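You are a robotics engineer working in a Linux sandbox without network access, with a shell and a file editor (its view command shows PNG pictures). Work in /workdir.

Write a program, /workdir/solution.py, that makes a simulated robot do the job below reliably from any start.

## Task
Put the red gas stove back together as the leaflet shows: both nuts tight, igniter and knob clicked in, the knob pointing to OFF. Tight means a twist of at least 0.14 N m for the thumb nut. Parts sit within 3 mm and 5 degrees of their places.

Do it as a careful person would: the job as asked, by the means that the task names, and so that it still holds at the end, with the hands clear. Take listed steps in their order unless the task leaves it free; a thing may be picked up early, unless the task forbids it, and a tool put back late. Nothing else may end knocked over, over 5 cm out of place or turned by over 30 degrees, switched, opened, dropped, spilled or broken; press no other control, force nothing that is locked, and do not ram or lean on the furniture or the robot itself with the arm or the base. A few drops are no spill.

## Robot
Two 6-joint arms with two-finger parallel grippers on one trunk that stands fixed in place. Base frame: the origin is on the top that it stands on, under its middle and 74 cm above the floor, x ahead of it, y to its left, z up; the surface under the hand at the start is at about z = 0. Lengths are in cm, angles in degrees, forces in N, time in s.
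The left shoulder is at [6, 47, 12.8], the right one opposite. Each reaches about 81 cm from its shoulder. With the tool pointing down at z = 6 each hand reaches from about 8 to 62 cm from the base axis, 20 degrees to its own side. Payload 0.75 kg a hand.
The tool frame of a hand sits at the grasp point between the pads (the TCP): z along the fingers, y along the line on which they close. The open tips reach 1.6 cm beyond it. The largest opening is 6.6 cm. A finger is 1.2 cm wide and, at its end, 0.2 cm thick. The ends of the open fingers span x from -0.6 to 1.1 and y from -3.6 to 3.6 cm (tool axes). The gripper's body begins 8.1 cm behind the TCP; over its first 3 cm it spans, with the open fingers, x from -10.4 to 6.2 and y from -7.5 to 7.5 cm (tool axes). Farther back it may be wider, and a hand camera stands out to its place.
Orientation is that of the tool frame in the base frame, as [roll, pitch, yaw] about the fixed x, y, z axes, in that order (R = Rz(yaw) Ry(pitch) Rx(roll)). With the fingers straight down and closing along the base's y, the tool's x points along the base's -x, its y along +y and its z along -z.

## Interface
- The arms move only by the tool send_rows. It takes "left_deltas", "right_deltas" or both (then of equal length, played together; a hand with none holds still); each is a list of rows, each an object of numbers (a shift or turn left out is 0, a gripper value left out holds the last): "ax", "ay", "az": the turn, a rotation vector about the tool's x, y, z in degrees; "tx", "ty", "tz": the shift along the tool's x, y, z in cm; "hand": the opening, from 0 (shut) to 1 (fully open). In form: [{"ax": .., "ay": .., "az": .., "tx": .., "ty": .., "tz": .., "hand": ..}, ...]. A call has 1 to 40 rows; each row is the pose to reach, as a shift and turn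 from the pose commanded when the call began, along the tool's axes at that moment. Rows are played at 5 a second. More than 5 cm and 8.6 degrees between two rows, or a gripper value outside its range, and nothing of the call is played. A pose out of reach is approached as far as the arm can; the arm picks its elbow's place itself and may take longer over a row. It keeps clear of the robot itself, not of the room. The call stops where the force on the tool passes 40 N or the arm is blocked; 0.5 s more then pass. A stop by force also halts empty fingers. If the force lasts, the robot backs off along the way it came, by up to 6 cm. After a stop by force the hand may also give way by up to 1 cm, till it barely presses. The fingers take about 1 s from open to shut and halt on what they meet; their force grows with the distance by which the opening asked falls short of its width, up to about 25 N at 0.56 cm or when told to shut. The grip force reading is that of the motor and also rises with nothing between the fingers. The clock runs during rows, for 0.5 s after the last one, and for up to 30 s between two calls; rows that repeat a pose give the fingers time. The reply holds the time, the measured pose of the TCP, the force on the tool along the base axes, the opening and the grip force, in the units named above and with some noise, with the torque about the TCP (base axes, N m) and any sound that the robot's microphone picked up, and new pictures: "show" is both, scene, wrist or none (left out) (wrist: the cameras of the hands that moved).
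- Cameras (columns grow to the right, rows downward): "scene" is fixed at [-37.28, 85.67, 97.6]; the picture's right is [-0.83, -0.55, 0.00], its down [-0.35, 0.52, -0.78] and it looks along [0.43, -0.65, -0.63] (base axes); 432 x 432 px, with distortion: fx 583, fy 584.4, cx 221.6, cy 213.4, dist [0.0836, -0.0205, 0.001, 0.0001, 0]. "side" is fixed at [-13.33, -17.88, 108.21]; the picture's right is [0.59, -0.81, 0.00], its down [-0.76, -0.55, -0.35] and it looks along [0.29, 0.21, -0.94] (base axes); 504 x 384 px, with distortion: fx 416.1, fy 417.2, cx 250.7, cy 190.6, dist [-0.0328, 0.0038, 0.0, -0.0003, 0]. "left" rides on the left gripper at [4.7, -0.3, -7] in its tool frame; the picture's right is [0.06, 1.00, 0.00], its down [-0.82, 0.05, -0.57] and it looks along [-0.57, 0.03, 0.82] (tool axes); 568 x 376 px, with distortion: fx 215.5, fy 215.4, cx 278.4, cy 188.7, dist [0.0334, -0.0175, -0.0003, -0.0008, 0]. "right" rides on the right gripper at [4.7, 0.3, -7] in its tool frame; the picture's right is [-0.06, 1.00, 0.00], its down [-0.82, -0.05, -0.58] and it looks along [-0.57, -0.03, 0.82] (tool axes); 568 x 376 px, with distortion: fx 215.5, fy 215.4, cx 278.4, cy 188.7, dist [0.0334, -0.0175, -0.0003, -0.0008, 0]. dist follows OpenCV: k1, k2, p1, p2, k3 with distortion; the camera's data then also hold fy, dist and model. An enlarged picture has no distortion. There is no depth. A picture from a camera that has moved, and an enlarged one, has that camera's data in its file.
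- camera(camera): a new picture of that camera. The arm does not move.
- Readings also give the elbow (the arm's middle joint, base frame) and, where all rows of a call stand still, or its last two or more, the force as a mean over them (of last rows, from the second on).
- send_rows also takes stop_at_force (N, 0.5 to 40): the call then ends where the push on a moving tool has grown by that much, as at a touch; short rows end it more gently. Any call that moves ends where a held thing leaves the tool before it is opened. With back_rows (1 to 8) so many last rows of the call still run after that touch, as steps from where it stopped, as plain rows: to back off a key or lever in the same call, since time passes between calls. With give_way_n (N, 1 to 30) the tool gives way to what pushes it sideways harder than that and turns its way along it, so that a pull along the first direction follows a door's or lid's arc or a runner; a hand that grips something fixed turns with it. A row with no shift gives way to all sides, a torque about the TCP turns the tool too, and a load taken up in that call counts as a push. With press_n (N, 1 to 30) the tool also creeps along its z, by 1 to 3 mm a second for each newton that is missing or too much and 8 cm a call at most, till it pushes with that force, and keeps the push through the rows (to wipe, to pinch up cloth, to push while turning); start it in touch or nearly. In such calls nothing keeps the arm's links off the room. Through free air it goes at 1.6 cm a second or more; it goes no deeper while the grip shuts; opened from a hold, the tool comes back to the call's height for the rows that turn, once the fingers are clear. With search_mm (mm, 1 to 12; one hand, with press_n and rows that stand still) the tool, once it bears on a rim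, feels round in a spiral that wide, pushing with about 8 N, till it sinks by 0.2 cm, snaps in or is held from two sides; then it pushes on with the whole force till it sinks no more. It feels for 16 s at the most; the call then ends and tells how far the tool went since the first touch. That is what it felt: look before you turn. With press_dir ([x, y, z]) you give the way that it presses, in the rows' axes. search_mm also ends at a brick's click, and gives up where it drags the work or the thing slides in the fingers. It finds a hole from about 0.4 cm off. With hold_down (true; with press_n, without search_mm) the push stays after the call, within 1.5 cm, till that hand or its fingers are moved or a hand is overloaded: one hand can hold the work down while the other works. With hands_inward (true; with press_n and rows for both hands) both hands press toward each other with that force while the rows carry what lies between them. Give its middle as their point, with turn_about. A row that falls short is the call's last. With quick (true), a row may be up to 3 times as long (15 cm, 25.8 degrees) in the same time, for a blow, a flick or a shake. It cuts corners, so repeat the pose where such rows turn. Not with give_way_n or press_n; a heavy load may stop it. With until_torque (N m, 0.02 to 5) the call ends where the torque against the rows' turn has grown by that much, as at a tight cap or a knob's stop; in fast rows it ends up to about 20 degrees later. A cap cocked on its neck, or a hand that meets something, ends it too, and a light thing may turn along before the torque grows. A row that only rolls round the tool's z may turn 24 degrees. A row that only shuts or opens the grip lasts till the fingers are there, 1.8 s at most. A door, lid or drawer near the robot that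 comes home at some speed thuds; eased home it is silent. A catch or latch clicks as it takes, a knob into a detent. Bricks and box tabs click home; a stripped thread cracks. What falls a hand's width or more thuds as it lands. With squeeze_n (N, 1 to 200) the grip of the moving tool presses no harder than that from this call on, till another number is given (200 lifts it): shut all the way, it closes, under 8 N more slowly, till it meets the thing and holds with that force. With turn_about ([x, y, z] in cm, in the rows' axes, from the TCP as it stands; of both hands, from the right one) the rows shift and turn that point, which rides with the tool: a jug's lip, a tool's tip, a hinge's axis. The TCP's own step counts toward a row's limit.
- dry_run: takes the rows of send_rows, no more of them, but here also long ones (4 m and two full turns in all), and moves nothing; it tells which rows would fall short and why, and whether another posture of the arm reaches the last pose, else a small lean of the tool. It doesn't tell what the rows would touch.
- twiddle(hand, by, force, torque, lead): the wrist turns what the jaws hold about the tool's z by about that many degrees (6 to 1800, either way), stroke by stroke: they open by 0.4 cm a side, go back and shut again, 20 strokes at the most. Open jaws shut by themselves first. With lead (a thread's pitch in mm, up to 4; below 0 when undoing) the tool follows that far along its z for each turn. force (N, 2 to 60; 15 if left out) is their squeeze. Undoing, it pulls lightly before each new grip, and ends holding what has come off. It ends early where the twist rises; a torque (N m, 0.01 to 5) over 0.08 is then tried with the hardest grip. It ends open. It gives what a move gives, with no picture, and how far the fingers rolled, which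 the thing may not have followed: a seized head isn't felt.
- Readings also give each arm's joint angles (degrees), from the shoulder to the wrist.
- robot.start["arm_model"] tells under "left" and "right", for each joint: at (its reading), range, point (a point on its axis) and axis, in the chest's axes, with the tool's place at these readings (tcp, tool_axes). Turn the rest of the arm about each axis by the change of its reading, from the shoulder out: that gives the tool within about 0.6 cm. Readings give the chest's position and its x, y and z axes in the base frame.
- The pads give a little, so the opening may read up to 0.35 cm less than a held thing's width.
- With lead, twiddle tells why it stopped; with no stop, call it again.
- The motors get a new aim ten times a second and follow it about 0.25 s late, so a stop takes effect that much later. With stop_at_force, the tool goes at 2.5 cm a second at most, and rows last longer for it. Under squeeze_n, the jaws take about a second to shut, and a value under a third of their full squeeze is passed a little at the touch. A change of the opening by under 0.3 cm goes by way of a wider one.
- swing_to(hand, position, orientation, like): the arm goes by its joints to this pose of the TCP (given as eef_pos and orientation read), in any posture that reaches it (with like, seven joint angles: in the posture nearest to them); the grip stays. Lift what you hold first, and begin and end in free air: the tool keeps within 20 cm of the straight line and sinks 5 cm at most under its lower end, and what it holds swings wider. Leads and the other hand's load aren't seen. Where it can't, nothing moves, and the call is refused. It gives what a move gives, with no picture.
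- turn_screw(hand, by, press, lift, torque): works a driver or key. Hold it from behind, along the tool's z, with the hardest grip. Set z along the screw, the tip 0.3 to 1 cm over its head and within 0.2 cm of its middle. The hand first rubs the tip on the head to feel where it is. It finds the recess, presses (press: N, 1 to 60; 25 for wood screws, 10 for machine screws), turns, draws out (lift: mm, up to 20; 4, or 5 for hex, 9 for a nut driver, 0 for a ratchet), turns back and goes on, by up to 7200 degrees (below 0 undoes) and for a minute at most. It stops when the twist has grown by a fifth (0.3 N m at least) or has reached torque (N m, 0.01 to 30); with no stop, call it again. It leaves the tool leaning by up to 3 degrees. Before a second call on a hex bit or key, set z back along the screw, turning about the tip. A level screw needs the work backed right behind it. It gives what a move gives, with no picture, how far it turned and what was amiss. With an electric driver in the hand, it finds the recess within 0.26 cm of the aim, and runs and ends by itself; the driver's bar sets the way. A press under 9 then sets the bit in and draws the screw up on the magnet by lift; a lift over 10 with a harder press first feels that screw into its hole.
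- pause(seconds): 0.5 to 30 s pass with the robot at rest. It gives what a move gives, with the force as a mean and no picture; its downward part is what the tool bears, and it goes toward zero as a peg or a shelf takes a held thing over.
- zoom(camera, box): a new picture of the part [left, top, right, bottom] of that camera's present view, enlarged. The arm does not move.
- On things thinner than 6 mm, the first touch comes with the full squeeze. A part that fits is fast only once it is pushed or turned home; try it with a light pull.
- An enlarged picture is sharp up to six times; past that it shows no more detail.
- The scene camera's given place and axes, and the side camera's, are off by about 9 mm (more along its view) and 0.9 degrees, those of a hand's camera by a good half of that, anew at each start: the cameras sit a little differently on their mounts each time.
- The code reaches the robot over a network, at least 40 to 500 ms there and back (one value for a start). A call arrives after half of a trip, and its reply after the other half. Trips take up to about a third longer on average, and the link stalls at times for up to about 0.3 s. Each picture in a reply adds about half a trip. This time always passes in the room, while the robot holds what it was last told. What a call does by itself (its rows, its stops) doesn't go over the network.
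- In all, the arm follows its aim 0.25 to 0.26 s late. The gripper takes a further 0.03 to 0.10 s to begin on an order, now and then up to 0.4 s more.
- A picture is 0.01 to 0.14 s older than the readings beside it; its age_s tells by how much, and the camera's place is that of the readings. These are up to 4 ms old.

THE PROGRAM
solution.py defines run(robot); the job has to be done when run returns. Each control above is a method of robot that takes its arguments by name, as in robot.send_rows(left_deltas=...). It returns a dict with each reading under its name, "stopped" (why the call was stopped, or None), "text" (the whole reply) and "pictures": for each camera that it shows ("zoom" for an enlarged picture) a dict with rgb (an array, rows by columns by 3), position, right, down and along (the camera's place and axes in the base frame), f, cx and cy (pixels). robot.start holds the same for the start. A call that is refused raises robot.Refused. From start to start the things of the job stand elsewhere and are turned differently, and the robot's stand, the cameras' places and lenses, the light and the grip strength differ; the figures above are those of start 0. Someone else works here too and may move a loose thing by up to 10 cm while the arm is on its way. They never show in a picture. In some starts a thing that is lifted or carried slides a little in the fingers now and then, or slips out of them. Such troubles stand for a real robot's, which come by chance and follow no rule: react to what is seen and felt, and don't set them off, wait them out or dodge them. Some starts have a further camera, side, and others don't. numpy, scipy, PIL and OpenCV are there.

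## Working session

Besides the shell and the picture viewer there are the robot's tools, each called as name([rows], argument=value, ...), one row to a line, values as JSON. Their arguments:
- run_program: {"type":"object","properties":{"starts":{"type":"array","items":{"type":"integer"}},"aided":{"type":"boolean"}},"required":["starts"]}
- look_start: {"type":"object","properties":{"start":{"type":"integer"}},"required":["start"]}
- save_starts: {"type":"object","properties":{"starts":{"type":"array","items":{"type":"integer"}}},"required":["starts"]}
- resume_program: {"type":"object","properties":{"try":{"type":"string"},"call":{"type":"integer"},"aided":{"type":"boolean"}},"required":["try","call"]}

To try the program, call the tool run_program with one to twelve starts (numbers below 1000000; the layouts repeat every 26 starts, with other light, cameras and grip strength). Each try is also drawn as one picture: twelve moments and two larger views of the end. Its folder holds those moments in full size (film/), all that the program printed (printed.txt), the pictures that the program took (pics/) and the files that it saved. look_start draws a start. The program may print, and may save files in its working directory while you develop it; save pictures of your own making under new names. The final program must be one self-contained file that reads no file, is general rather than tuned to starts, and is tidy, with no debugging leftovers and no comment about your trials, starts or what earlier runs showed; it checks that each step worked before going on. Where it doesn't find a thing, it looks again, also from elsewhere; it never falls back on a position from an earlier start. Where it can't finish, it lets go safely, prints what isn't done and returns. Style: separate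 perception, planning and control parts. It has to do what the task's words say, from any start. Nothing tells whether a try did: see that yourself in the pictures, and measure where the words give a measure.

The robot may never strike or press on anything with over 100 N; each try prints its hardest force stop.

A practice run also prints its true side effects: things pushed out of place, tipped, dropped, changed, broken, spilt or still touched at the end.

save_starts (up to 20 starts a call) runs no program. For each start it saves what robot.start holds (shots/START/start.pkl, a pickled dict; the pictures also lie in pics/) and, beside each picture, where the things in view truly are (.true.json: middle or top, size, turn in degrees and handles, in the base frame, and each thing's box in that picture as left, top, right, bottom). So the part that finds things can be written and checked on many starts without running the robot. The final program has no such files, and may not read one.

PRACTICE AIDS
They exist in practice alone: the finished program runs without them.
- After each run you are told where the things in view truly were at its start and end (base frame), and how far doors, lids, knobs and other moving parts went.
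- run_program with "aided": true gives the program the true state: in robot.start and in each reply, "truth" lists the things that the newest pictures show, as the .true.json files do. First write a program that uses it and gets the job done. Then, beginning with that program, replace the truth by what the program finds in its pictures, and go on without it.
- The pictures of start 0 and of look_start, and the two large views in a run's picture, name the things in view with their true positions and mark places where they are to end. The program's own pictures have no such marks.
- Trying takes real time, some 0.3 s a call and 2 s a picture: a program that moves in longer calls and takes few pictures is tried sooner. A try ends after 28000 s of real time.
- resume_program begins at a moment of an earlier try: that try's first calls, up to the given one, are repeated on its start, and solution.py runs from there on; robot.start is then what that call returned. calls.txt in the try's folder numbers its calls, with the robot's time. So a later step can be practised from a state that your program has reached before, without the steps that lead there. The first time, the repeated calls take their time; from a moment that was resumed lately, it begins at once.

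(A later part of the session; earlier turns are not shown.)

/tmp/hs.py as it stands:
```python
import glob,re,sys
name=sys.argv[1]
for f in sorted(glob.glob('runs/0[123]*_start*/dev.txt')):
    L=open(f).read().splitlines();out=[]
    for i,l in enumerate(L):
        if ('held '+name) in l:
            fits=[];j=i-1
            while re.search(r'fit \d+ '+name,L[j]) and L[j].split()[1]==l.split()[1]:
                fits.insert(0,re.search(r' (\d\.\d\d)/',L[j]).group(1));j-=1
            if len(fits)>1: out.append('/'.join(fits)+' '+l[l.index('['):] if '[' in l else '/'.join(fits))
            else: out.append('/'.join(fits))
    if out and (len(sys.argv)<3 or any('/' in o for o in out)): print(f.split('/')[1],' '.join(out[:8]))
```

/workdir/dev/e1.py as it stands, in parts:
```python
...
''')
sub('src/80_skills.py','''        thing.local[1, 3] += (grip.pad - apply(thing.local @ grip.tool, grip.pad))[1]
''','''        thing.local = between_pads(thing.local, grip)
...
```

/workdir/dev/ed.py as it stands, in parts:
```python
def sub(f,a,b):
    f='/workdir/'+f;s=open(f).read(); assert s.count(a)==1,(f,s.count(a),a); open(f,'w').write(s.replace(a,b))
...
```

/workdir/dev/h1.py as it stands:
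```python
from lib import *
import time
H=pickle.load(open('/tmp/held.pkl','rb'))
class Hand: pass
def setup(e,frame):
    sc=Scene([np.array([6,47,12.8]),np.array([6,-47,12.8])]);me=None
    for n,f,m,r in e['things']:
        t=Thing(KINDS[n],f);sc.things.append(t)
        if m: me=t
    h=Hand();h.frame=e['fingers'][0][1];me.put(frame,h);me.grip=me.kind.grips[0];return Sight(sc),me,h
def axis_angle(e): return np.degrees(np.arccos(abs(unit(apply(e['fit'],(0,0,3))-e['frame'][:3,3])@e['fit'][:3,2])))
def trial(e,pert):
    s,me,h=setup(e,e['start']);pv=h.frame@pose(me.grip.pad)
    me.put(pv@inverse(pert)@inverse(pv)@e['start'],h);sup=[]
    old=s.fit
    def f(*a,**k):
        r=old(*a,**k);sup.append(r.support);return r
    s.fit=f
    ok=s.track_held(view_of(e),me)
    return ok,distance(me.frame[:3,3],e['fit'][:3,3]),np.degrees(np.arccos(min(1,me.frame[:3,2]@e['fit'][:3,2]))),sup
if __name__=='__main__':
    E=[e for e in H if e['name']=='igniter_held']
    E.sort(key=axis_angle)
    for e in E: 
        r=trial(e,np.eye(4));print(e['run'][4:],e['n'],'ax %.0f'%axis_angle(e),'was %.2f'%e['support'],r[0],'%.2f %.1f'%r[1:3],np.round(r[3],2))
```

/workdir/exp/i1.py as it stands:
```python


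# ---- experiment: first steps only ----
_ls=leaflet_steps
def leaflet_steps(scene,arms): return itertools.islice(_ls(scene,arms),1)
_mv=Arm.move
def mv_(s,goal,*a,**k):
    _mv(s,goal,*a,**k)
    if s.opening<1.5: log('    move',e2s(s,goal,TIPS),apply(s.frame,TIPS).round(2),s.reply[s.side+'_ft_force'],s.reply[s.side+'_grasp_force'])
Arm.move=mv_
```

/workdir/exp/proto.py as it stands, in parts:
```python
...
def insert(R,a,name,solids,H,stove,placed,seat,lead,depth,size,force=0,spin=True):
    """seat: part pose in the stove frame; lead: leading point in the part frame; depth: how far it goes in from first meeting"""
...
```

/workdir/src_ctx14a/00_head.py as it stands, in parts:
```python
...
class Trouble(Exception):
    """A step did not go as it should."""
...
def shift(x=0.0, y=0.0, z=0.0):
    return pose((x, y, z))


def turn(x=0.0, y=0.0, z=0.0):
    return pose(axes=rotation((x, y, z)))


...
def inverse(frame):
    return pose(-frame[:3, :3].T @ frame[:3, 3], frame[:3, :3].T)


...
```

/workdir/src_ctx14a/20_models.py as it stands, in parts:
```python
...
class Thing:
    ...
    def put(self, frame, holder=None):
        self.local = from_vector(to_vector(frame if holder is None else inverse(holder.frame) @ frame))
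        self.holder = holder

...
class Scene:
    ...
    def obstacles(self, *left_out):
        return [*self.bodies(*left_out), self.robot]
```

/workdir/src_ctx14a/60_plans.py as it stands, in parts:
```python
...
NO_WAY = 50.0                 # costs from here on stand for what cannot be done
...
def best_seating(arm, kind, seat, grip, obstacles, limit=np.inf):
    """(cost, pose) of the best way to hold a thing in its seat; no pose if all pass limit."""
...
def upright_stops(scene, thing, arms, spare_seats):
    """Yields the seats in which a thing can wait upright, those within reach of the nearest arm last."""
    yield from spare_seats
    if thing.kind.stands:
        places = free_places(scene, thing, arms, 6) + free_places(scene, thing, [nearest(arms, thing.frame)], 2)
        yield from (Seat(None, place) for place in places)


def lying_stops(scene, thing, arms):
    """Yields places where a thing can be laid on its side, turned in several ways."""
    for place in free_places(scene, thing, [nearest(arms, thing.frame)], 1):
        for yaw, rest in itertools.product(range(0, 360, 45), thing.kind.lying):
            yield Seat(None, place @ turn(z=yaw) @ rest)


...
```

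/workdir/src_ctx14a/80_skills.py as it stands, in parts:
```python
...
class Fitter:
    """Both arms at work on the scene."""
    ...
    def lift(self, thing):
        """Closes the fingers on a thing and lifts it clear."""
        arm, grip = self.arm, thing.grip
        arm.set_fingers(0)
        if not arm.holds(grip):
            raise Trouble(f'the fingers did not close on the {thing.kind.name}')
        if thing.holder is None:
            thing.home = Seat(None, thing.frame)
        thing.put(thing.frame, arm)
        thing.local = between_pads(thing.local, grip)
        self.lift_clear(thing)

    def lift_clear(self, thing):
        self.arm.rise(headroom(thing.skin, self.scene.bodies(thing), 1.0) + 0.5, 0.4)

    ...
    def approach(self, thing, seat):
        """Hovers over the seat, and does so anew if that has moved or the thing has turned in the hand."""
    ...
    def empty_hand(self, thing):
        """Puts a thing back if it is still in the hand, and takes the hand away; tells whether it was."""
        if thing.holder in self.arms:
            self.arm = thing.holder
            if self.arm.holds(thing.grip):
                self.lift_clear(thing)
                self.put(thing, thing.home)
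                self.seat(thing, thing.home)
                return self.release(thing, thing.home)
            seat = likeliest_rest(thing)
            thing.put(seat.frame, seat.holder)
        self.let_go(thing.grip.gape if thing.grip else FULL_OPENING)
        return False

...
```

```bash
cd /workdir/dev; cat > h3.py <<'E'
from h1 import *
name=sys.argv[1]
E=[e for e in H if e['name']==name+'_held' and not (e['run'].endswith('387') and e['n']==9)];E.sort(key=axis_angle);E=E[::int(sys.argv[2])]
P={'p+5':turn(y=5),'p-5':turn(y=-5),'p+12':turn(y=12),'p-12':turn(y=-12),'p+25':turn(y=25),'p-35':turn(y=-35),'x+.3':shift(x=.3),'z+.4':shift(z=.4)}
for k,p in P.items():
    t=time.time();r=[trial(e,p) for e in E];print('%5s'%k,' '.join(('%.1f/%.0f'%x[1:3] if x[0] else 'no') for x in r),'%.1fs'%((time.time()-t)/len(E)),flush=True)
E
python h3.py igniter 3
```

```text
  p+5 0.0/0 0.0/0 0.0/0 0.0/0 0.0/0 0.0/0 0.0/0 0.0/0 0.0/0 0.0/0 0.0/0 0.0/0 0.1/3 0.5s
  p-5 0.0/0 0.0/0 0.0/0 0.0/0 0.0/0 0.0/0 0.1/1 0.0/0 0.0/0 0.0/0 0.0/0 0.0/0 0.1/3 0.3s
 p+12 0.3/3 0.1/1 no 0.2/1 0.0/0 0.0/0 0.0/0 0.0/0 0.0/0 0.0/0 0.0/0 0.0/0 0.0/1 0.9s
 p-12 0.2/3 0.0/0 0.0/0 0.0/0 0.0/0 0.0/0 0.0/0 0.0/0 0.0/0 0.0/0 0.0/0 0.0/0 0.1/2 0.7s
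 p+25 0.0/0 0.0/0 0.0/0 0.0/0 0.0/0 0.0/0 0.0/0 0.0/0 0.0/0 0.0/0 0.0/0 0.0/0 0.1/2 0.7s
 p-35 0.1/1 0.0/0 0.0/0 0.0/0 0.0/0 0.0/0 0.0/0 0.0/0 0.0/0 0.1/0 0.0/0 0.0/0 1.3/34 0.8s
 x+.3 0.0/0 0.0/0 0.0/0 0.0/0 0.0/0 0.0/0 0.0/0 0.0/0 0.0/0 0.0/0 0.1/1 0.0/0 0.1/1 0.6s
 z+.4 0.0/0 0.0/0 0.0/0 0.0/0 0.0/0 0.2/1 0.0/0 0.0/0 0.0/0 0.0/0 0.0/0 0.0/0 0.1/2 0.7s
```

```bash
cd /workdir; for k in body nut plate ring cap knob; do echo == $k; python /tmp/hs.py $k only | grep -v "^01[0-5]" | cut -c1-260; done; cd dev; for k in nut cap knob ring plate body; do echo == $k; python h3.py $k 6; done
```

```text
== body
== nut
017_start151 0.45/0.69 [0.09 0.02 0.22|0.2 -1.3 -0.0] 0.65 0.71 0.70 0.66 0.65 0.68 0.66
020_start168 0.63 0.61 0.56 0.48/0.53/0.46 [-0.03 0.03 0.04|1.8 -0.6 0.0]
020_start178 0.54 0.44/0.49/0.41 [-0.02 0.00 0.00|-2.3 -1.0 0.1] 0.54 0.48/0.52/0.42 [-0.03 0.00 0.03|2.4 0.9 0.1]
020_start181 0.74 0.70 0.71 0.74 0.30/0.36/0.46 [0.15 0.02 -0.30|-3.8 -25.9 -0.1] 0.41/0.48/0.49 [0.01 -0.02 0.03|-0.0 1.4 -0.1]
022_start168 0.59 0.56 0.58 0.50/0.52/0.38 [0.04 0.00 -0.07|-0.4 0.7 -0.0]
022_start178 0.57 0.51 0.49/0.54/0.47 [-0.10 -0.00 0.15|-1.1 -0.8 -0.0] 0.44/0.46/0.44 [-0.05 0.02 0.05|2.0 -0.9 0.0]
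026_start228 0.64 0.68 0.63 0.60 0.54 0.49/0.55/0.51 [-0.04 -0.01 0.08|-0.3 -1.1 0.0]
026_start231 0.52 0.51 0.55 0.51 0.52 0.55 0.47/0.49/0.41 [-0.10 0.02 0.16|-1.0 -1.9 -0.0] 0.53
028_start247 0.74 0.75 0.74 0.77 0.68 0.73 0.30/0.74 [-0.01 0.03 0.72|-0.6 -0.3 -0.0] 0.76
028_start250 0.63 0.55 0.63 0.54 0.87 0.84 0.57 0.45/0.49/0.40 [-0.01 0.01 -0.03|-1.8 -0.6 0.0]
== plate
017_start145 0.76 0.70 0.70 0.79 0.67 0.72 0.82 0.83
017_start154 0.47/0.71 [0.01 -0.02 -0.02|0.7 -0.1 -4.3] 0.74 0.72 0.77 0.73 0.79 0.81
024_start208 0.65 0.71 0.75 0.76 0.67 0.75 0.68 0.74
024_start215 0.30/0.81 [0.06 -0.03 0.37|0.8 0.3 2.8] 0.79
024_start218 0.40/0.81 [-0.03 0.03 0.00|-1.0 0.2 -3.1] 0.79
027_start235 0.25/0.74 [0.15 -0.01 0.63|3.2 -1.8 -2.0] 0.77
027_start236 0.47/0.71 [0.02 0.01 -0.03|-1.0 -0.2 -3.5] 0.69
027_start244 0.43/0.83 [-0.02 0.02 -0.02|-1.0 0.2 -2.7] 0.80
== ring
024_start218 0.63 0.56 0.56 0.45/0.51/0.50 [0.01 -0.00 -0.03|-0.0 0.2 0.0] 0.61 0.54 0.60 0.49/0.52/0.51 [0.01 0.00 -0.02|0.1 0.0 -0.0]
024_start221 0.73 0.63 0.48/0.61 [-0.11 0.01 0.01|0.6 0.5 -0.0] 0.54
== cap
022_start168 0.88 0.81 0.91 0.83 0.46/0.89 [-0.40 0.03 -0.42|-1.5 12.0 -0.1] 0.92
026_start232 0.38/0.81 [0.20 0.01 0.51|-0.1 2.9 0.0] 0.75
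== knob
== nut
  p+5 0.1/3 0.0/0 0.0/2 0.0/1 0.7s
  p-5 0.0/0 0.0/0 0.0/1 0.0/1 0.7s
 p+12 0.1/6 0.0/3 0.1/2 0.0/1 4.5s
 p-12 0.0/1 0.0/1 0.1/5 0.1/4 0.7s
 p+25 0.0/1 0.0/0 0.0/1 0.0/0 13.4s
 p-35 0.0/0 0.0/0 0.1/2 0.0/0 15.4s
 x+.3 0.1/2 0.0/0 0.1/4 0.0/0 12.4s
 z+.4 0.0/1 0.0/0 0.0/1 0.0/0 8.0s
== cap
  p+5 0.0/1 0.0/0 0.2/4 0.0/0 0.1s
  p-5 0.0/1 0.1/1 0.1/2 0.1/2 0.1s
 p+12 0.2/13 0.2/4 0.3/13 0.2/9 0.1s
 p-12 0.0/1 0.0/1 0.0/2 0.0/0 0.2s
 p+25 0.2/24 0.4/24 0.3/17 0.1/1 0.4s
 p-35 0.0/0 0.1/1 0.1/2 0.1/2 1.1s
 x+.3 0.0/0 0.1/1 0.0/2 0.0/0 0.6s
 z+.4 0.0/0 0.4/4 0.5/6 0.1/2 0.2s
== knob
  p+5 0.2/4 0.0/0 0.0/0 0.0/0 0.1s
  p-5 0.2/3 0.0/0 0.0/0 0.0/0 0.0s
 p+12 0.5/10 0.2/8 0.2/8 0.3/9 0.3s
 p-12 0.5/12 0.3/9 0.3/9 0.2/5 0.7s
 p+25 0.8/15 0.9/26 0.8/25 0.8/27 1.1s
 p-35 1.3/36 0.0/0 0.0/0 0.0/0 1.8s
 x+.3 0.3/0 0.0/0 0.2/6 0.0/0 1.5s
 z+.4 0.3/1 0.0/0 0.0/0 0.0/0 0.4s
== ring
  p+5 0.0/0 0.0/0 0.0/0 0.0/0 0.1s
  p-5 0.0/0 0.0/0 0.0/0 0.0/0 0.1s
 p+12 0.0/1 0.0/0 0.0/0 0.0/0 0.1s
 p-12 0.0/1 0.0/0 0.0/0 0.0/0 0.1s
 p+25 0.2/19 0.0/0 0.0/0 0.0/0 0.5s
 p-35 0.0/0 0.0/0 0.0/0 0.0/1 1.7s
 x+.3 0.0/0 0.0/0 0.0/0 0.0/0 0.1s
 z+.4 0.0/0 0.0/0 0.2/5 0.0/0 0.1s
== plate
  p+5 0.0/0 0.0/0 0.0/0 0.0/0 0.1s
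  p-5 0.0/0 0.0/0 0.0/0 0.0/0 0.1s
 p+12 0.0/0 0.0/0 0.0/0 0.0/0 1.2s
 p-12 0.0/0 0.0/0 0.0/0 0.0/0 0.6s
 p+25 0.0/0 0.0/0 0.0/0 0.0/0 1.4s
 p-35 0.0/0 0.0/0 0.0/0 0.0/0 1.4s
 x+.3 0.0/0 0.0/0 0.0/0 0.0/0 0.5s
 z+.4 0.0/0 0.0/0 0.0/0 0.0/0 0.1s
== body
  p+5 0.0/0 0.0/0 0.0/0 0.0/0 0.7s
  p-5 0.0/0 0.1/1 0.0/0 0.0/0 0.8s
 p+12 0.1/2 0.2/2 0.1/1 0.0/0 0.9s
 p-12 0.3/5 0.0/0 0.1/1 0.0/0 1.0s
 p+25 0.0/0 0.0/0 0.0/0 0.0/0 2.5s
 p-35 0.0/0 0.0/0 0.0/0 0.0/0 2.4s
 x+.3 0.0/0 0.0/0 0.0/0 0.0/0 0.5s
 z+.4 0.0/0 0.0/0 0.0/0 0.0/0 0.6s
```

```bash
cd /workdir; for s in 257 283 309 335 361 413 439; do echo == $s; sed -n '/reach_for igniter/,$p' runs/030_start$s/dev.txt | grep -v "fit " | cut -c12-130; done
```

```text
== 257
reach_for igniter right lean 32 cost 8.1 to stove
  settle [0.04 -0.00 0.08]
  reach_for True
    move [-0.07 -0.04 -0.00] [ 27.14 -20.15   6.02] [-0.4, 0.6, -1.5] 33.4
  lift igniter width 1.04
put igniter right to stove
  held igniter True [-0.02 0.02 -0.03|0.2 -0.2 0.1]
    move [-0.00 0.02 -0.21] [36.14 13.47  6.39] [-2.0, -5.0, -3.0] 33.3
  held igniter True [0.00 -0.00 -0.01|-0.1 0.0 -0.1]
  settle [-0.04 0.08 -0.17]
  land [0.04 0.01 0.23]
    move [-0.04 -0.08 -0.04] [36.17 13.32  5.3 ] [1.1, 4.2, -0.2] 33.4
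  !! right None heard: snap w 1.04 at [35.4 12.5  6.4]
    move [0.00 -0.03 0.23] [36.17 13.29  5.19] [-3.0, -8.9, -4.5] 32.8
  sink [0.00 -0.11 0.07]heard: snap[-3.0, -8.9, -4.5]
  put latched=True lean 32
  release igniter True [-0.00 0.00 -0.00|0.0 -0.0 -45.3] TRUE [ 4.  -0.   5.7] foot 2.9 yaw 150 tilt 0 (mine [ 4.  -0. 
== 283
reach_for igniter right lean 32 cost 7.9 to stove
  settle [-0.06 0.02 -0.05]
  reach_for True
    move [0.03 0.13 -0.02] [ 27.56 -19.69   6.  ] [1.8, 2.7, -1.2] 32.1
  lift igniter width 1.05
put igniter right to stove
  held igniter True [-0.02 0.01 -0.01|0.0 0.0 -0.0]
    move [-0.22 0.05 -0.36] [36.23 13.54  6.16] [4.5, 15.5, 2.2] 31.7
  held igniter True [0.00 0.01 0.00|-0.1 0.2 0.1]
  settle [-0.05 0.04 -0.16]
  land [-0.06 -0.01 -0.28]
  !! right None heard: snap w 1.05 at [36.  13.2  6.6]
    move [0.03 0.01 0.23] [36.51 13.48  5.09] [3.9, 12.8, 3.1] 31.9
  sink [-0.02 -0.00 0.08]heard: snap[3.9, 12.8, 3.1]
  put latched=True lean 32
  release igniter True [0.00 0.00 0.00|-0.0 0.0 120.3] TRUE [ 4.  -0.   5.7] foot 2.9 yaw -60 tilt 0 (mine [4.  0.  5.7
== 309
reach_for igniter right lean 32 cost 8.1 to stove
  settle [0.02 -0.00 -0.03]
  reach_for True
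    move [0.16 0.23 0.21] [ 27.39 -19.92   6.15] [1.1, 2.5, 1.1] 24.9
  lift igniter width 1.04
put igniter right to stove
  held igniter True [-0.01 -0.01 -0.01|0.2 -0.3 0.1]
    move [-0.10 -0.09 -0.41] [36.09 13.39  6.1 ] [0.6, 1.0, -1.7] 24.7
  held igniter True [0.00 -0.00 -0.00|0.0 -0.0 0.0]
  settle [-0.03 -0.03 -0.16]
  land [-0.01 -0.11 0.13]
  !! right None heard: snap w 1.04 at [35.4 12.6  6.3]
    move [-0.03 0.01 -0.07] [36.19 13.38  5.09] [3.3, 4.5, -1.8] 25.2
  sink [-0.04 -0.09 0.05]heard: snap[3.3, 4.5, -1.8]
  put latched=True lean 32
  release igniter True [0.00 0.00 0.00|-0.0 -0.0 -45.3] TRUE [ 4.  -0.   5.7] foot 2.9 yaw 151 tilt 0 (mine [4.  0.  5.
== 335
reach_for igniter right lean 32 cost 8.1 to stove
  settle [0.01 0.07 0.09]
  reach_for True
    move [0.14 0.21 0.26] [ 27.57 -19.83   6.34] [3.7, 4.1, 0.9] 26.6
  lift igniter width 1.08
put igniter right to stove
  held igniter True [-0.01 0.00 -0.03|0.0 -0.2 0.0]
    move [-0.05 -0.09 -0.35] [36.17 13.34  6.27] [2.5, 9.9, 0.6] 26.8
  held igniter True [0.01 -0.00 -0.01|0.0 0.0 0.0]
  settle [0.03 -0.11 0.07]
  land [-0.03 -0.10 -0.18]
  !! right None heard: snap w 1.08 at [35.5 12.5  6.4]
    move [0.02 0.04 0.24] [36.23 13.33  5.25] [-2.5, -8.3, -4.0] 27.7
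  sink [-0.01 -0.05 0.09]heard: snap[-2.5, -8.3, -4.0]
  put latched=True lean 32
  release igniter True [0.00 0.00 0.00|0.0 -0.0 -44.7] TRUE [ 4.  -0.   5.7] foot 2.9 yaw 151 tilt 0 (mine [4.  0.  5.7
== 361
reach_for igniter right lean 32 cost 8.1 to stove
  settle [0.04 0.05 0.08]
  reach_for True
    move [-0.08 -0.05 0.06] [ 27.26 -20.18   6.07] [0.9, 0.0, -0.7] 24.2
  lift igniter width 1.08
put igniter right to stove
  held igniter True [0.01 0.01 -0.04|-0.1 -0.0 -0.0]
    move [0.09 -0.18 -0.16] [36.23 13.26  6.35] [-5.1, -11.7, -2.9] 24.2
  held igniter True [-0.00 -0.00 0.01|0.0 -0.0 0.0]
  settle [0.03 -0.19 -0.18]
  land [-0.05 -0.09 -0.08]
  !! right None head pan, tilt: [12.9, 65.5] | heard: snap w 1.08 at [35.4 12.6  6.3]
    move [0.01 -0.01 0.10] [36.17 13.35  5.1 ] [1.1, 2.9, -0.8] 23.7
  sink [-0.04 -0.10 0.02]heard: snap[1.1, 2.9, -0.8]
  put latched=True lean 31
  release igniter True [-0.00 0.00 -0.00|0.0 -0.0 -45.0] TRUE [ 4.  -0.   5.7] foot 2.9 yaw 150 tilt 0 (mine [4.  0.  5
== 413
reach_for igniter right lean 32 cost 8.1 to stove
  settle [-0.01 0.06 0.10]
  reach_for True
    move [-0.06 -0.02 0.11] [ 27.22 -20.09   6.13] [-3.1, -3.9, -2.4] 32.9
  lift igniter width 1.06
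put igniter right to stove
  held igniter True [0.00 0.01 -0.00|-0.2 -0.2 -0.1]
    move [0.12 -0.16 0.05] [36.33 13.25  6.64] [0.3, -1.1, -1.0] 33.1
  held igniter True [0.00 -0.00 -0.00|0.0 0.0 0.0]
  settle [0.09 -0.10 0.09]
  land [-0.00 -0.10 -0.17]
  !! right None heard: snap w 1.06 at [35.5 12.5  6.4]
    move [-0.01 0.03 0.21] [36.25 13.29  5.15] [4.6, 14.7, 5.4] 32.9
  sink [-0.01 -0.06 0.06]heard: snap[4.6, 14.7, 5.4]
  put latched=True lean 32
  release igniter True [-0.00 0.00 0.00|-0.0 0.0 -45.1] TRUE [ 4.  -0.   5.7] foot 2.9 yaw 149 tilt 0 (mine [ 4.  -0.  
== 439
reach_for igniter right lean 32 cost 8.1 to stove
  settle [-0.02 0.06 -0.02]
  reach_for True
    move [0.13 0.21 0.15] [ 27.62 -19.9    6.12] [-0.9, -0.6, -0.9] 21.6
  lift igniter width 1.07
put igniter right to stove
  held igniter True [-0.02 0.01 -0.00|0.2 -0.2 0.1]
    move [-0.06 0.03 -0.40] [36.35 13.43  6.11] [1.5, 6.8, 0.1] 22.0
  held igniter True [0.00 -0.00 -0.00|-0.0 -0.0 -0.0]
  settle [0.06 -0.05 -0.03]
  land [-0.01 -0.06 0.09]
    move [-0.01 -0.01 0.17] [36.38 13.32  5.32] [-3.3, -9.5, -3.1] 22.0
  !! right None heard: snap w 1.07 at [35.6 12.6  6.3]
    move [0.03 0.03 0.20] [36.41 13.35  5.11] [5.2, 11.2, 1.0] 22.1
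  sink [0.01 -0.03 0.05]heard: snap[5.2, 11.2, 1.0]
  put latched=True lean 32
  release igniter True [0.00 -0.00 0.00|0.0 0.0 -44.7] TRUE [ 4.  -0.   5.7] foot 2.9 yaw 151 tilt 0 (mine [ 4.  -0.   
```

```bash
cd /workdir; cat src/60_plans.py; cat src/90_job.py
```

```text
# ======================================================================================
# Planning: grasps and ways
# ======================================================================================

# Poses for looking at a place: (distance short of it, height, lean, roll).
CALIBRATION_POSES = [(6, 20, 0, 0), (6, 19, 0, 75), (6, 19, 0, -75), (13, 15, 25, 0),
                     (10, 24, 8, 0), (8, 21, 10, 45), (8, 21, 10, -45)]
# Rings of pictures round an arm's stand: (bearings, radius, height, lean).
NEAR_PAN = (-85, -45, -5, 35), 15, 33, 4
FAR_PAN = (50, 20, -10, -40, -70, -100), 32, 24, 0
SEARCH_POSES = [((6, 20, 0, 0), (0, 22, 0, 90)), ((14, 26, 5, 0), (0, 22, 0, -90))]
NUT_STANCES = [(-3.6, 6, 0), (3, 4, 12)]  # straight down on it, and from the side
MOST_ATTEMPTS, MOST_MOVES, MOST_HUNTS, MOST_STROKES = 6, 10, 8, 48
PITCH = 0.1                   # of the studs
TIGHT = 0.16                  # N m
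STROKE = 70                   # how far the hand turns a nut before it takes a new grip
STROKE_HEADINGS = (125, -55)  # of the hand in the stove's frame, so that a stroke passes the burner
SLIGHT_TURN = 10              # how far a thing may turn in the hand before its move is planned anew
NO_WAY = 50.0                 # costs from here on stand for what cannot be done
DETOUR = 6.0                  # the cost of a stop on the way
PECKS = [(0, 0, 0), (0, 0, 1), (0, 0, -1), (1, 0, 0), (-1, 0, 0), (0, 1, 0), (0, -1, 0), (2, 0, 0), (-2, 0, 0)]


def between_pads(local, grip):
    """A thing's pose in the tool's frame, once the shutting pads have centred and squared it."""
    tool = local @ grip.tool
    point = apply(tool, grip.pad)
    return shift(y=-point[1]) @ swung(local, point, np.degrees(np.cross(tool[:3, 1], (0, 1, 0))))


def outpost(arm, bearing, radius, height, lean=0.0, roll=0.0):
    """A pose of the hand at this bearing and distance from the arm's stand."""
    place = arm.chain.shoulder * (1, 1, 0) + radius * rotation(bearing * UP)[:, 0] + height * UP
    return hand_pose(place, bearing + roll, lean)


def short_of(arm, place, back, height, lean=0.0, roll=0.0):
    """A pose of the hand so far short of a place, as seen from the arm's stand, and at that height."""
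    offset = place - arm.chain.shoulder
    return outpost(arm, heading(offset), max(np.hypot(*offset[:2]) - back, 15), height, lean, roll)


def drawn_in(arm, tool, least_bend=18):
    """The pose itself, or the nearest one toward the shoulder that the arm reaches."""
    inward = pose(0.25 * unit((arm.chain.shoulder - tool[:3, 3]) * (1, 1, 0)))
    for _ in range(200):
        if arm.chain.solve(tool)[2] > least_bend:
            break
        tool = inward @ tool
    return tool


def clearance(tool, opening, obstacles):
    """The room round the hand in cm; its body counts with 1 cm less than its fingers, and 2 cm is plenty."""
    return min(least_gap(apply(tool, finger_points(opening)), obstacles, 2.0),
               least_gap(apply(tool, HAND_POINTS), obstacles, 3.0) - 1.0)


def backed_off(arm, tool, obstacles):
    """The pose itself, or the nearest one up and toward the arm's stand that is in reach and has plenty of room."""
    tool = drawn_in(arm, tool)
    for _ in range(25):
        if clearance(tool, FULL_OPENING, obstacles) >= 2:
            break
        inward = (arm.chain.shoulder - tool[:3, 3]) * (1, 1, 0)
        tool = pose(unit(inward) * (np.linalg.norm(inward) > 28) + 0.4 * UP) @ tool
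    return tool


def headroom(points, obstacles, room):
    """How far the points must rise to have that much room."""
    heights = np.arange(0, 9, 0.5)
    return next((height for height in heights if least_gap(points + height * UP, obstacles, room) >= room), 9)


def plan_way(arm, goal, obstacles, load=None):
    """Joint readings that lead over the obstacles to the goal; load holds the points of a held thing."""
    outline = np.concatenate([finger_points(arm.opening), HAND_POINTS, *([] if load is None else [load])])
    chain = arm.chain

    def room(joints):
        """The gap to the known things, and the height over the table."""
        points = apply(chain.forward(joints + arm.offsets), outline)
        return least_gap(points, obstacles, 3.0), points[:, 2].min()

    def climb(tool, height, radius):
        rise = max(height - tool[2, 3], 0)
        steps = [arm.solve(drawn_in(arm, raised(tool, part))) for part in np.linspace(0, rise, int(rise / 3) + 2)[1:]]
        top = drawn_in(arm, raised(tool, rise))
        inward = (chain.shoulder - top[:3, 3]) * (1, 1, 0)
        if np.linalg.norm(inward) > radius:
            steps.append(arm.solve(pose(inward - radius * unit(inward)) @ top))
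        return [np.clip(step, chain.LOWEST + 2, chain.HIGHEST - 2) for step in steps]

    end = arm.solve(goal)
    ends = room(arm.joints), room(end)
    ways = [[end]] + [climb(arm.frame, height, radius) + climb(goal, height, radius)[::-1] + [end]
                      for height in (10, 15, 20, 25, 31) for radius in (np.inf, 33, 25)]
    best, best_slack = None, -np.inf
    for way in ways:
        steps = np.concatenate([np.linspace(a, b, int(np.abs(b - a).max() / 3) + 2)[1:]
                                for a, b in zip([arm.joints, *way], way)])
        places = np.array([apply(chain.forward(step + arm.offsets), TIPS) for step in steps])
        asides = [np.linalg.norm((places - apply(tool, TIPS))[:, :2], axis=1) for tool in (arm.frame, goal)]
        needed = np.minimum(*(0.8 * np.array(gaps) - 0.15 + 0.3 * aside[:, None] for gaps, aside in zip(ends, asides)))
        slack = ([room(step) for step in steps] - np.minimum(needed, (2.5, 7.0))).min()
        if slack > best_slack:
            best, best_slack = way, slack
        if slack >= 0:
            break
    if best_slack < -1.5:
        raise Trouble(f'no free way for the {arm.side} arm')
    return best


@dataclass
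class Move:
    """One arm takes a thing, seen as source, in this grip and brings it to the seat."""

    arm: object
    grip: Grip
    source: np.ndarray
    seat: Seat
    cost: float = 0.0


def slant(tool):
    """A cost for how far the hand leans, which it does best round the line on which it closes."""
    lean = 180 - tilt_of(tool)
    return (lean / 21) ** 2 + (tool[2, 1] / 0.15) ** 2 + 0.15 * (tool[2, 0] > 0.05) + NO_WAY * (lean > 57)


def strain(arm, tool):
    """A cost for the hand's slant, for how near to its limits the arm is here and just above, and for mishaps here."""
    joints = arm.chain.solve(tool)
    room = min(arm.chain.room(joints), arm.chain.room(arm.chain.solve(raised(tool, 2.5))))
    mishaps = sum(distance(tool[:3, 3], other[:3, 3]) < 4 and angle_between(tool, other) < 20 for other in arm.mishaps)
    return (slant(tool) + max(14 - room, 0) ** 2 / 40 + NO_WAY * (room < 2)
            + (joints[5] / 200) ** 2 + (joints[3] / 100) ** 2 + 2 * mishaps)


def stand_gap(arm, tool):
    """How much nearer to the arm's stand the robot lets the hand come."""
    points = apply(tool, GUARDED_POINTS)
    kept_free = np.interp(points[:, 2], (3, 15), (12.2, 7.7))
    return (np.linalg.norm((points - arm.chain.shoulder)[:, :2], axis=1) - kept_free).min()


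def crowding(arm, tool, opening, obstacles):
    """A cost for how near the hand is to the obstacles and to the arm's stand."""
    room, lack = clearance(tool, opening, obstacles), max(2.2 - stand_gap(arm, tool), 0)
    return (0.2 / room if room > 0.05 else NO_WAY - 10 * room) + lack ** 2 + lack ** 3


def viewpoint(arm, scene, thing, back, height, lean, across=None):
    """The handiest pose, so far short of a thing and so high over it, for a free view of it.

    If across is given, the camera should look across that heading.
    """
    obstacles, others, skin, rated = scene.obstacles(), scene.obstacles(thing), thing.skin, []
    for azimuth in yaw_of(arm.frame) + np.arange(0, 360, 30):
        ideal = hand_pose(thing.middle - back * rotation(azimuth * UP)[:, 0] + height * UP, azimuth, lean)
        if strain(arm, ideal) < NO_WAY:
            rise = headroom(apply(ideal, finger_points(FULL_OPENING)), obstacles, 2.0)
            tool = backed_off(arm, raised(ideal, rise), obstacles)
            eye = apply(tool, arm.mount[:3, 3])
            hidden = cast_rays(others, eye, unit(skin - eye))[0] < np.linalg.norm(skin - eye, axis=1) - 0.3
            along = 0 if across is None else np.cos(np.radians(azimuth - across))
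            cost = (strain(arm, tool) + crowding(arm, tool, FULL_OPENING, obstacles)
                    + 0.4 * distance(tool[:3, 3], ideal[:3, 3]) + 15 * hidden.mean() + 6 * along ** 2)
            rated.append((cost, tool))
    if not rated:
        return short_of(arm, thing.middle, back, thing.middle[2] + height, lean)
    return min(rated, key=itemgetter(0))[1]


def best_turn(arm, options, grip, obstacles, limit=np.inf):
    """(cost, pose) of the best among these poses of a thing for the hand to be at it; no pose if all pass limit."""
    best = limit, None
    rated = [(strain(arm, option @ grip.tool), option) for option in options if slant(option @ grip.tool) < limit]
    for cost, option in sorted(rated, key=itemgetter(0)):
        if cost >= best[0]:
            break
        best = min(best, (cost + crowding(arm, option @ grip.tool, grip.gape, obstacles), option), key=itemgetter(0))
    return best


def tipped(kind, frame, grip):
    """A pose on the table, tipped as far as the thing drops back from if that makes the hand lean less."""
    tool = frame @ grip.tool
    angle = min(180 - tilt_of(tool) - 28, kind.slack)
    if angle <= 0 or abs(tool[2, 1]) > 0.2:
        return frame
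    result = swung(frame, apply(frame, kind.middle), angle * unit(np.cross(UP, tool[:3, 2])))
    return raised(result, apply(frame, kind.skin)[:, 2].min() - apply(result, kind.skin)[:, 2].min())


def best_seating(arm, kind, seat, grip, obstacles, limit=np.inf):
    """(cost, pose) of the best way to hold a thing in its seat; no pose if all pass limit."""
    if seat.thread:
        return best_screwing(arm, seat, grip, limit)
    options = [raised(seat.frame, grip.short) @ spin for spin in kind.turns]
    if seat.holder is None:
        options = [tipped(kind, option, grip) for option in options]
    return best_turn(arm, options, grip, obstacles, limit)


def best_screwing(arm, seat, grip, limit):
    """(cost, pose) of a nut from which the wrist can roll through a stroke; at full stretch it tilts a little."""
    best, foot = (limit, None), seat.frame[:3, 3]
    sideways = unit(np.cross(foot - arm.chain.shoulder, UP))
    for angle, tilt in itertools.product(STROKE_HEADINGS, (0, 2, 4, 6, 8)):
        option = swung(seat.frame @ turn(z=angle - yaw_of(grip.tool)), foot, tilt * sideways)
        cost = max(strain(arm, option @ grip.tool @ turn(z=roll)) for roll in (0, STROKE))
        cost += (DETOUR / 2 + tilt ** 2 / 30) * (tilt > 0) + NO_WAY * (tilt_of(grip.tool) < 175)
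        best = min(best, (cost, option), key=itemgetter(0))
    return best


def plan_move(arms, kind, source, seat, obstacles, limit=NO_WAY):
    """The best way for one of the arms to bring a thing from source to the seat, or None if all pass limit."""
    ends = source[:3, 3], seat.frame[:3, 3]
    arms = [arm for arm in arms if all(level_distance(arm.chain.shoulder, end) < 80 for end in ends)]
    sources, best = [source @ spin for spin in kind.turns], None
    rated = [(grip.cost + min(slant(frame @ grip.tool) for frame in sources), grip) for grip in kind.grips]
    for (least, grip), arm in itertools.product(sorted(rated, key=itemgetter(0)), arms):
        if least >= limit:
            break
        taking, taken = best_turn(arm, sources, grip, obstacles, limit - grip.cost)
        if taken is not None:
            seating, seated = best_seating(arm, kind, seat, grip, obstacles, limit - grip.cost - taking)
            if seated is not None:
                limit = grip.cost + taking + seating
                best = Move(arm, grip, taken, seat, limit)
    return best


def plan_route(arms, thing, seat, stops, obstacles):
    """The first move of the best route to the seat: straight there, or by a stop from which either arm takes it on."""
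    best = plan_move(arms, thing.kind, thing.frame, seat, obstacles)
    least = best.cost if best else NO_WAY
    for stop in stops if least > DETOUR else ():
        second = plan_move(arms, thing.kind, stop.frame, seat, obstacles, least - DETOUR)
        first = second and plan_move(arms, thing.kind, thing.frame, stop, obstacles, least - DETOUR - second.cost)
        if first:
            best, least = first, first.cost + second.cost + DETOUR
    return best


def free_places(scene, thing, arms, count):
    """Poses of free places on the table, some way apart, the handiest for all these arms first."""
    obstacles, rated, places = scene.obstacles(thing), [], []
    for place in itertools.product(np.arange(2, 54, 2.5), np.arange(-50, 51, 2.5)):
        reaches = [level_distance(arm.chain.shoulder, place) for arm in arms]
        if max(reaches) < 68 and min(reaches) > 22:
            column = [(*place, z) for z in (0.5, 2, 4, 8)]
            gaps = [solid.gap(apply(inverse(frame), column)) for solids, frame in obstacles for solid in solids]
            room = np.min(gaps) - thing.kind.size / 2
            if room > 1.5:
                rated.append((max(max(reaches) - 54, 0) + 8 / room + 0.02 * level_distance(thing.middle, place), place))
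    for _, place in sorted(rated):
        if all(distance(place, other) > 4.5 for other in places):
            places.append(place)
    return [shift(*place) for place in places[:count]]


def upright_stops(scene, thing, arms, spare_seats):
    """Yields the seats in which a thing can wait upright, those within reach of the nearest arm last."""
    yield from spare_seats
    if thing.kind.stands:
        places = free_places(scene, thing, arms, 6) + free_places(scene, thing, [nearest(arms, thing.frame)], 2)
        yield from (Seat(None, place) for place in places)


def lying_stops(scene, thing, arms):
    """Yields places where a thing can be laid on its side, turned in several ways."""
    for place in free_places(scene, thing, [nearest(arms, thing.frame)], 1):
        for yaw, rest in itertools.product(range(0, 360, 45), thing.kind.lying):
            yield Seat(None, place @ turn(z=yaw) @ rest)


def plan_step(scene, arms, thing, seat, spare_seats):
    """The next move toward the seat. A fallen thing that cannot get there by one stop is first stood up."""
    obstacles = scene.obstacles(thing)
    move = plan_route(arms, thing, seat, upright_stops(scene, thing, arms, spare_seats), obstacles)
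    if move is None and tilt_of(thing.frame) > 45:
        for stop in reversed([seat, *upright_stops(scene, thing, arms, spare_seats)]):
            move = move or plan_route(arms, thing, stop, lying_stops(scene, thing, arms), obstacles)
    return move


def is_fast(thing, seat, latched):
    """Whether a thing that was put into a seat which locks it is still there."""
    return ((latched if seat.clicks else seat.thread) and thing.holder is seat.holder and tilt_of(thing.frame) < 15
            and level_distance(thing.frame[:3, 3], seat.frame[:3, 3]) < 0.4)


def likeliest_rest(thing):
    """Where a thing that has left the hand is looked for first: in the seat below it, else on the table."""
    def gap(seat):
        return level_distance(thing.middle, seat.frame[:3, 3])

    seat = min(thing.home, thing.target or thing.home, key=gap)
    return seat if gap(seat) < 12 else Seat(None, shift(*thing.middle[:2]))


def nearest(arms, frame):
    return min(arms, key=lambda arm: distance(arm.chain.shoulder, frame[:3, 3]))


def best_pairing(scene, arms, things, seats):
    """(thing, seat) pairs such that as few things as possible need a stop on their way."""
    def cost(thing, seat):
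        move = plan_move(arms, thing.kind, thing.frame, seat, scene.obstacles(thing), 2 * DETOUR)
        return move.cost if move else 2 * DETOUR

    pairings = [list(zip(order, seats)) for order in itertools.permutations(things)]
    return min(pairings, key=lambda pairs: sum(cost(*pair) for pair in pairs))


# ======================================================================================
# The job
# ======================================================================================

STEPS = ['igniter', 'burner body', 'first nut', 'second nut', 'drip plate', 'flame ring', 'burner cap',
         'first prong', 'second prong', 'third prong', 'fourth prong', 'knob']


def leaflet_steps(scene, arms):
    """Yields (thing, seat, spare seats) in the order of the leaflet."""
    stove, igniter, body, plate, ring, rack = (scene.one(kind) for kind in (CASE, IGNITER, BODY, PLATE, RING, RACK))
    yield (igniter, Seat(stove, shift(*SOCKET, SOCKET_TOP - 1.0), 1.0, clicks=True),
           [Seat(scene.one(BOARD), IGNITER_IN_BOARD, HOLDER_DEPTH)])
    yield body, Seat(stove, shift(z=BRACKET), 0.94), ()

    studs = [Seat(stove, shift(*stud, STUD_TOP - 0.15), 0.15, play=11, thread=0.5) for stud in STUDS]
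    for nut, stud in best_pairing(scene, arms, scene.all(NUT), studs):
        yield nut, stud, ()

    yield plate, Seat(stove, shift(z=LEDGE), 0.6, (0.15, 0.15, 0.7), play=1.4), ()
    yield ring, Seat(body, shift(z=4.15), 0.65, (0.12, 0.12, 0)), ()
    yield scene.one(CAP), Seat(ring, shift(z=1.08), 0.62, (0.12, 0.12, 0)), ()

    shoulder = nearest(arms, rack.frame).chain.shoulder
    slots = sorted((Seat(plate, slot @ shift(z=PLATE_TOP), 1.22, (0.17, 0.1, 0), play=6.5) for slot in SLOTS),
                   key=lambda slot: -distance(slot.frame[:3, 3], shoulder))
    in_rack = [Seat(rack, PRONGS_IN_RACK[0] @ turn(z=end), HOLDER_DEPTH, (0.17, 0.1, 0), play=6.5) for end in (0, 180)]
    for number, prong in enumerate(scene.all(PRONG)):
        yield prong, slots[number], slots[number + 1:] + in_rack

    yield scene.one(KNOB), Seat(stove, shift(*SHAFT, RIM + 0.1) @ turn(z=-90), 1.05, clicks=True), ()


def run(robot):
    fitter, left_to_do = Fitter(robot), list(STEPS)
    try:
        fitter.survey()
        fitter.take_bearings()
        fitter.find_parts()
        for step in leaflet_steps(fitter.scene, fitter.arms):
            fitter.install(*step)
            left_to_do.pop(0)
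    except (Trouble, DeadEnd) as trouble:
        print(f'Giving up: {trouble}. Not fitted: {", ".join(left_to_do)}.')
    else:
        print('The stove is put together.')
    finally:
        fitter.wind_up()
```

```bash
cd /workdir/dev; cat > /tmp/e.py <<'E'
import sys;sys.path.insert(0,'/workdir/dev')
from ed import *
sub('src/60_plans.py',"""def is_fast(thing, seat, latched):""","""def resting_place(scene, thing):
    \"\"\"Where to set a held thing down: where it came from or, if that has failed or cannot be done, on the table.\"\"\"
    arm, grip = thing.holder, replace(thing.grip, tool=inverse(thing.local))

    def cost(seat):
        return best_seating(arm, thing.kind, seat, grip, scene.obstacles(thing))[0]

    if thing.target is not thing.home and cost(thing.home) < NO_WAY:
        return thing.home
    stops = [*upright_stops(scene, thing, [arm], ()), *lying_stops(scene, thing, [arm])]
    best = min(stops, key=cost, default=thing.home)
    return best if cost(best) < NO_WAY else thing.home


def is_fast(thing, seat, latched):""")
sub('src/80_skills.py',"""                self.lift_clear(thing)
                self.put(thing, thing.home)
""","""                self.lift_clear(thing)
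                thing.home = resting_place(self.scene, thing)
                self.put(thing, thing.home)
""")
sub('src/80_skills.py','"""Puts a thing back if it is still in the hand,','"""Sets a thing down if it is still in the hand,')
E
python /tmp/e.py; cd ..; sed -n '/^class Grip/,/^class Thing/p' src/20_models.py; cat > exp/i2.py <<'E'


# ---- experiment: the first two puts fail ----
_put=Fitter.put;NP=[0]
def put_(s,thing,seat):
    NP[0]+=1
    if NP[0]<=2:
        thing.target=seat;s.approach(thing,seat);raise Trouble('INJECTED')
    return _put(s,thing,seat)
Fitter.put=put_
E
./mk.sh exp/aid.py exp/watch.py exp/i1.py exp/i2.py exp/j2.py
```

```text
class Grip:
    """A way to hold a thing."""

    tool: np.ndarray    # in the thing's frame
    pad: np.ndarray     # the point of the tool that is at the thing
    width: float        # between the pads when they hold it
    gape: float         # opening of the fingers round it
    short: float = 0.0  # how far above its seat the thing has to be let go
    cost: float = 0.0   # of a makeshift


def grips(point, width, gape, headings=(0, 180), leans=range(-40, 41, 8), pad=PAD):
    """The grips across a point of a thing, with the hand at these headings and leans."""
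    return [Grip(hand_pose(point, azimuth, lean) @ pose(np.negative(pad)), np.array(pad), width, gape)
            for azimuth in headings for lean in leans]


def tab_grips():
    """The grips on a prong that lies flat: the corners of the leaning fingers pinch the edges of its tab."""
    found = []
    for side, lean in itertools.product((-1, 1), (-50, -45, -40, 40, 45, 50)):
        tips = (0, side * (0.5 * np.cos(np.radians(lean)) - 0.08), 1.15)
        found.append(Grip(hand_pose(tips, -90 * side * np.sign(lean), lean) @ pose(-TIPS), TIPS, 2.12, 3.0, 0.5))
    return found


def spins(period):
    """Small steps all round the vertical, the least turns first."""
    return [turn(z=angle) for angle in sorted(wrap(np.arange(12, period, 12), period), key=abs)]


@dataclass(eq=False)
class Kind:
    """A kind of thing, the ways to hold it and the ways in which it rests on the table."""

    name: str
    solids: list
    period: float = 360.0  # the turn after which it looks the same; 0 for a round thing
    grips: list = ()
    stands: bool = True    # whether it stays upright on the table
    lying: tuple = ()      # its poses when it has fallen over
    slack: float = 0.0     # from what tilt it drops back into such a pose
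    ledge: tuple = ()      # height and paint of a level face on which small things may rest
    lookalikes: list = ()  # changes of its pose after which many of its edges still fit

    def __post_init__(self):
        self.skin = np.concatenate([solid.skin(1.0) for solid in self.solids])
        self.middle = (self.skin.min(0) + self.skin.max(0)) / 2
        self.size = 2 * np.linalg.norm(self.skin - self.middle, axis=1).max()
        self.turns = [turn(z=angle) for angle in np.arange(0, 360, self.period or 15)]


CASE = Kind('stove', case_solids(), ledge=(FLOOR, 'floor'))
LEAFLET = Kind('leaflet', leaflet_solids())
BOARD = Kind('parts board', board_solids(), ledge=(0.55, 'wood'), lookalikes=[shift(-12) @ turn(z=180)])
RACK = Kind('prong rack', rack_solids(), ledge=(1.12, 'wood'), lookalikes=[shift(x) @ turn(z=180) for x in (2, 0)])
IGNITER = Kind('igniter', igniter_solids(), 0, grips((0, 0, 2.35), 1.1, 3.2, (0,), range(-64, 65, 8), (0.3, 0, 1.35)),
               stands=False, lying=(shift(x=-2.6, z=0.6) @ turn(y=90),))
BODY = Kind('burner body', body_solids(), 180, grips((0, 0, 4.1), 5.56, FULL_OPENING, range(0, 180, 15)),
            ledge=(0.26, 'cast'), lookalikes=spins(180))
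NUT = Kind('thumb nut', nut_solids(), 0, grips((0, 0, 1.0), 2.08, 3.4, (0,), range(-176, 181, 8), (0, 0, 1.1)),
           lying=(shift(x=-0.8, z=1.06) @ turn(y=90),), slack=20)
NUT_RESTS = [np.eye(4), turn(y=180),  # upright, on its head, on its side, and tipped onto its collar
             *(turn(z=yaw) @ turn(y=tilt) for tilt in (90, 56) for yaw in range(0, 360, 15))]
KNURL = np.array([0.0, 0.0, 1.0])  # the middle of the nut's rim
KNURLED = knurled_solids()
PLATE = Kind('drip plate', plate_solids(), 90,
             [grip for angle in range(-30, 31, 15)
              for grip in grips(rotation(angle * UP) @ (5.35, 0, 1.15), 0.26, 2.2, (angle + 90, angle - 90))],
             ledge=(PLATE_TOP, 'steel'))
RING = Kind('flame ring', ring_solids(), 0, grips((0, 0, 1.15), 5.7, FULL_OPENING, (0,)))
CAP = Kind('burner cap', cap_solids(), 0, grips((0, 0, 1.05), 5.48, FULL_OPENING, (0,)))
PRONG = Kind('pan prong', prong_solids(), 360, grips((0.3, 0, 2.8), 0.2, 2.0) + tab_grips(), stands=False,
             lying=tuple(shift(-2, side * 2.15, 0.15) @ turn(x=side * 90) for side in (-1, 1)))
KNOB = Kind('stove knob', knob_solids(), 360, grips((0, 0, 2.0), 1.05, 3.0)
            + [replace(grip, cost=3.0) for grip in grips((0, 0, 0.9), 3.5, 5.0, range(0, 360, 30), (-24, -12, 0, 12))],
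            lookalikes=spins(360))
CONTENTS = {RACK: [(PRONG, place) for place in PRONGS_IN_RACK], BOARD: [(IGNITER, IGNITER_IN_BOARD)]}


class Thing:
```

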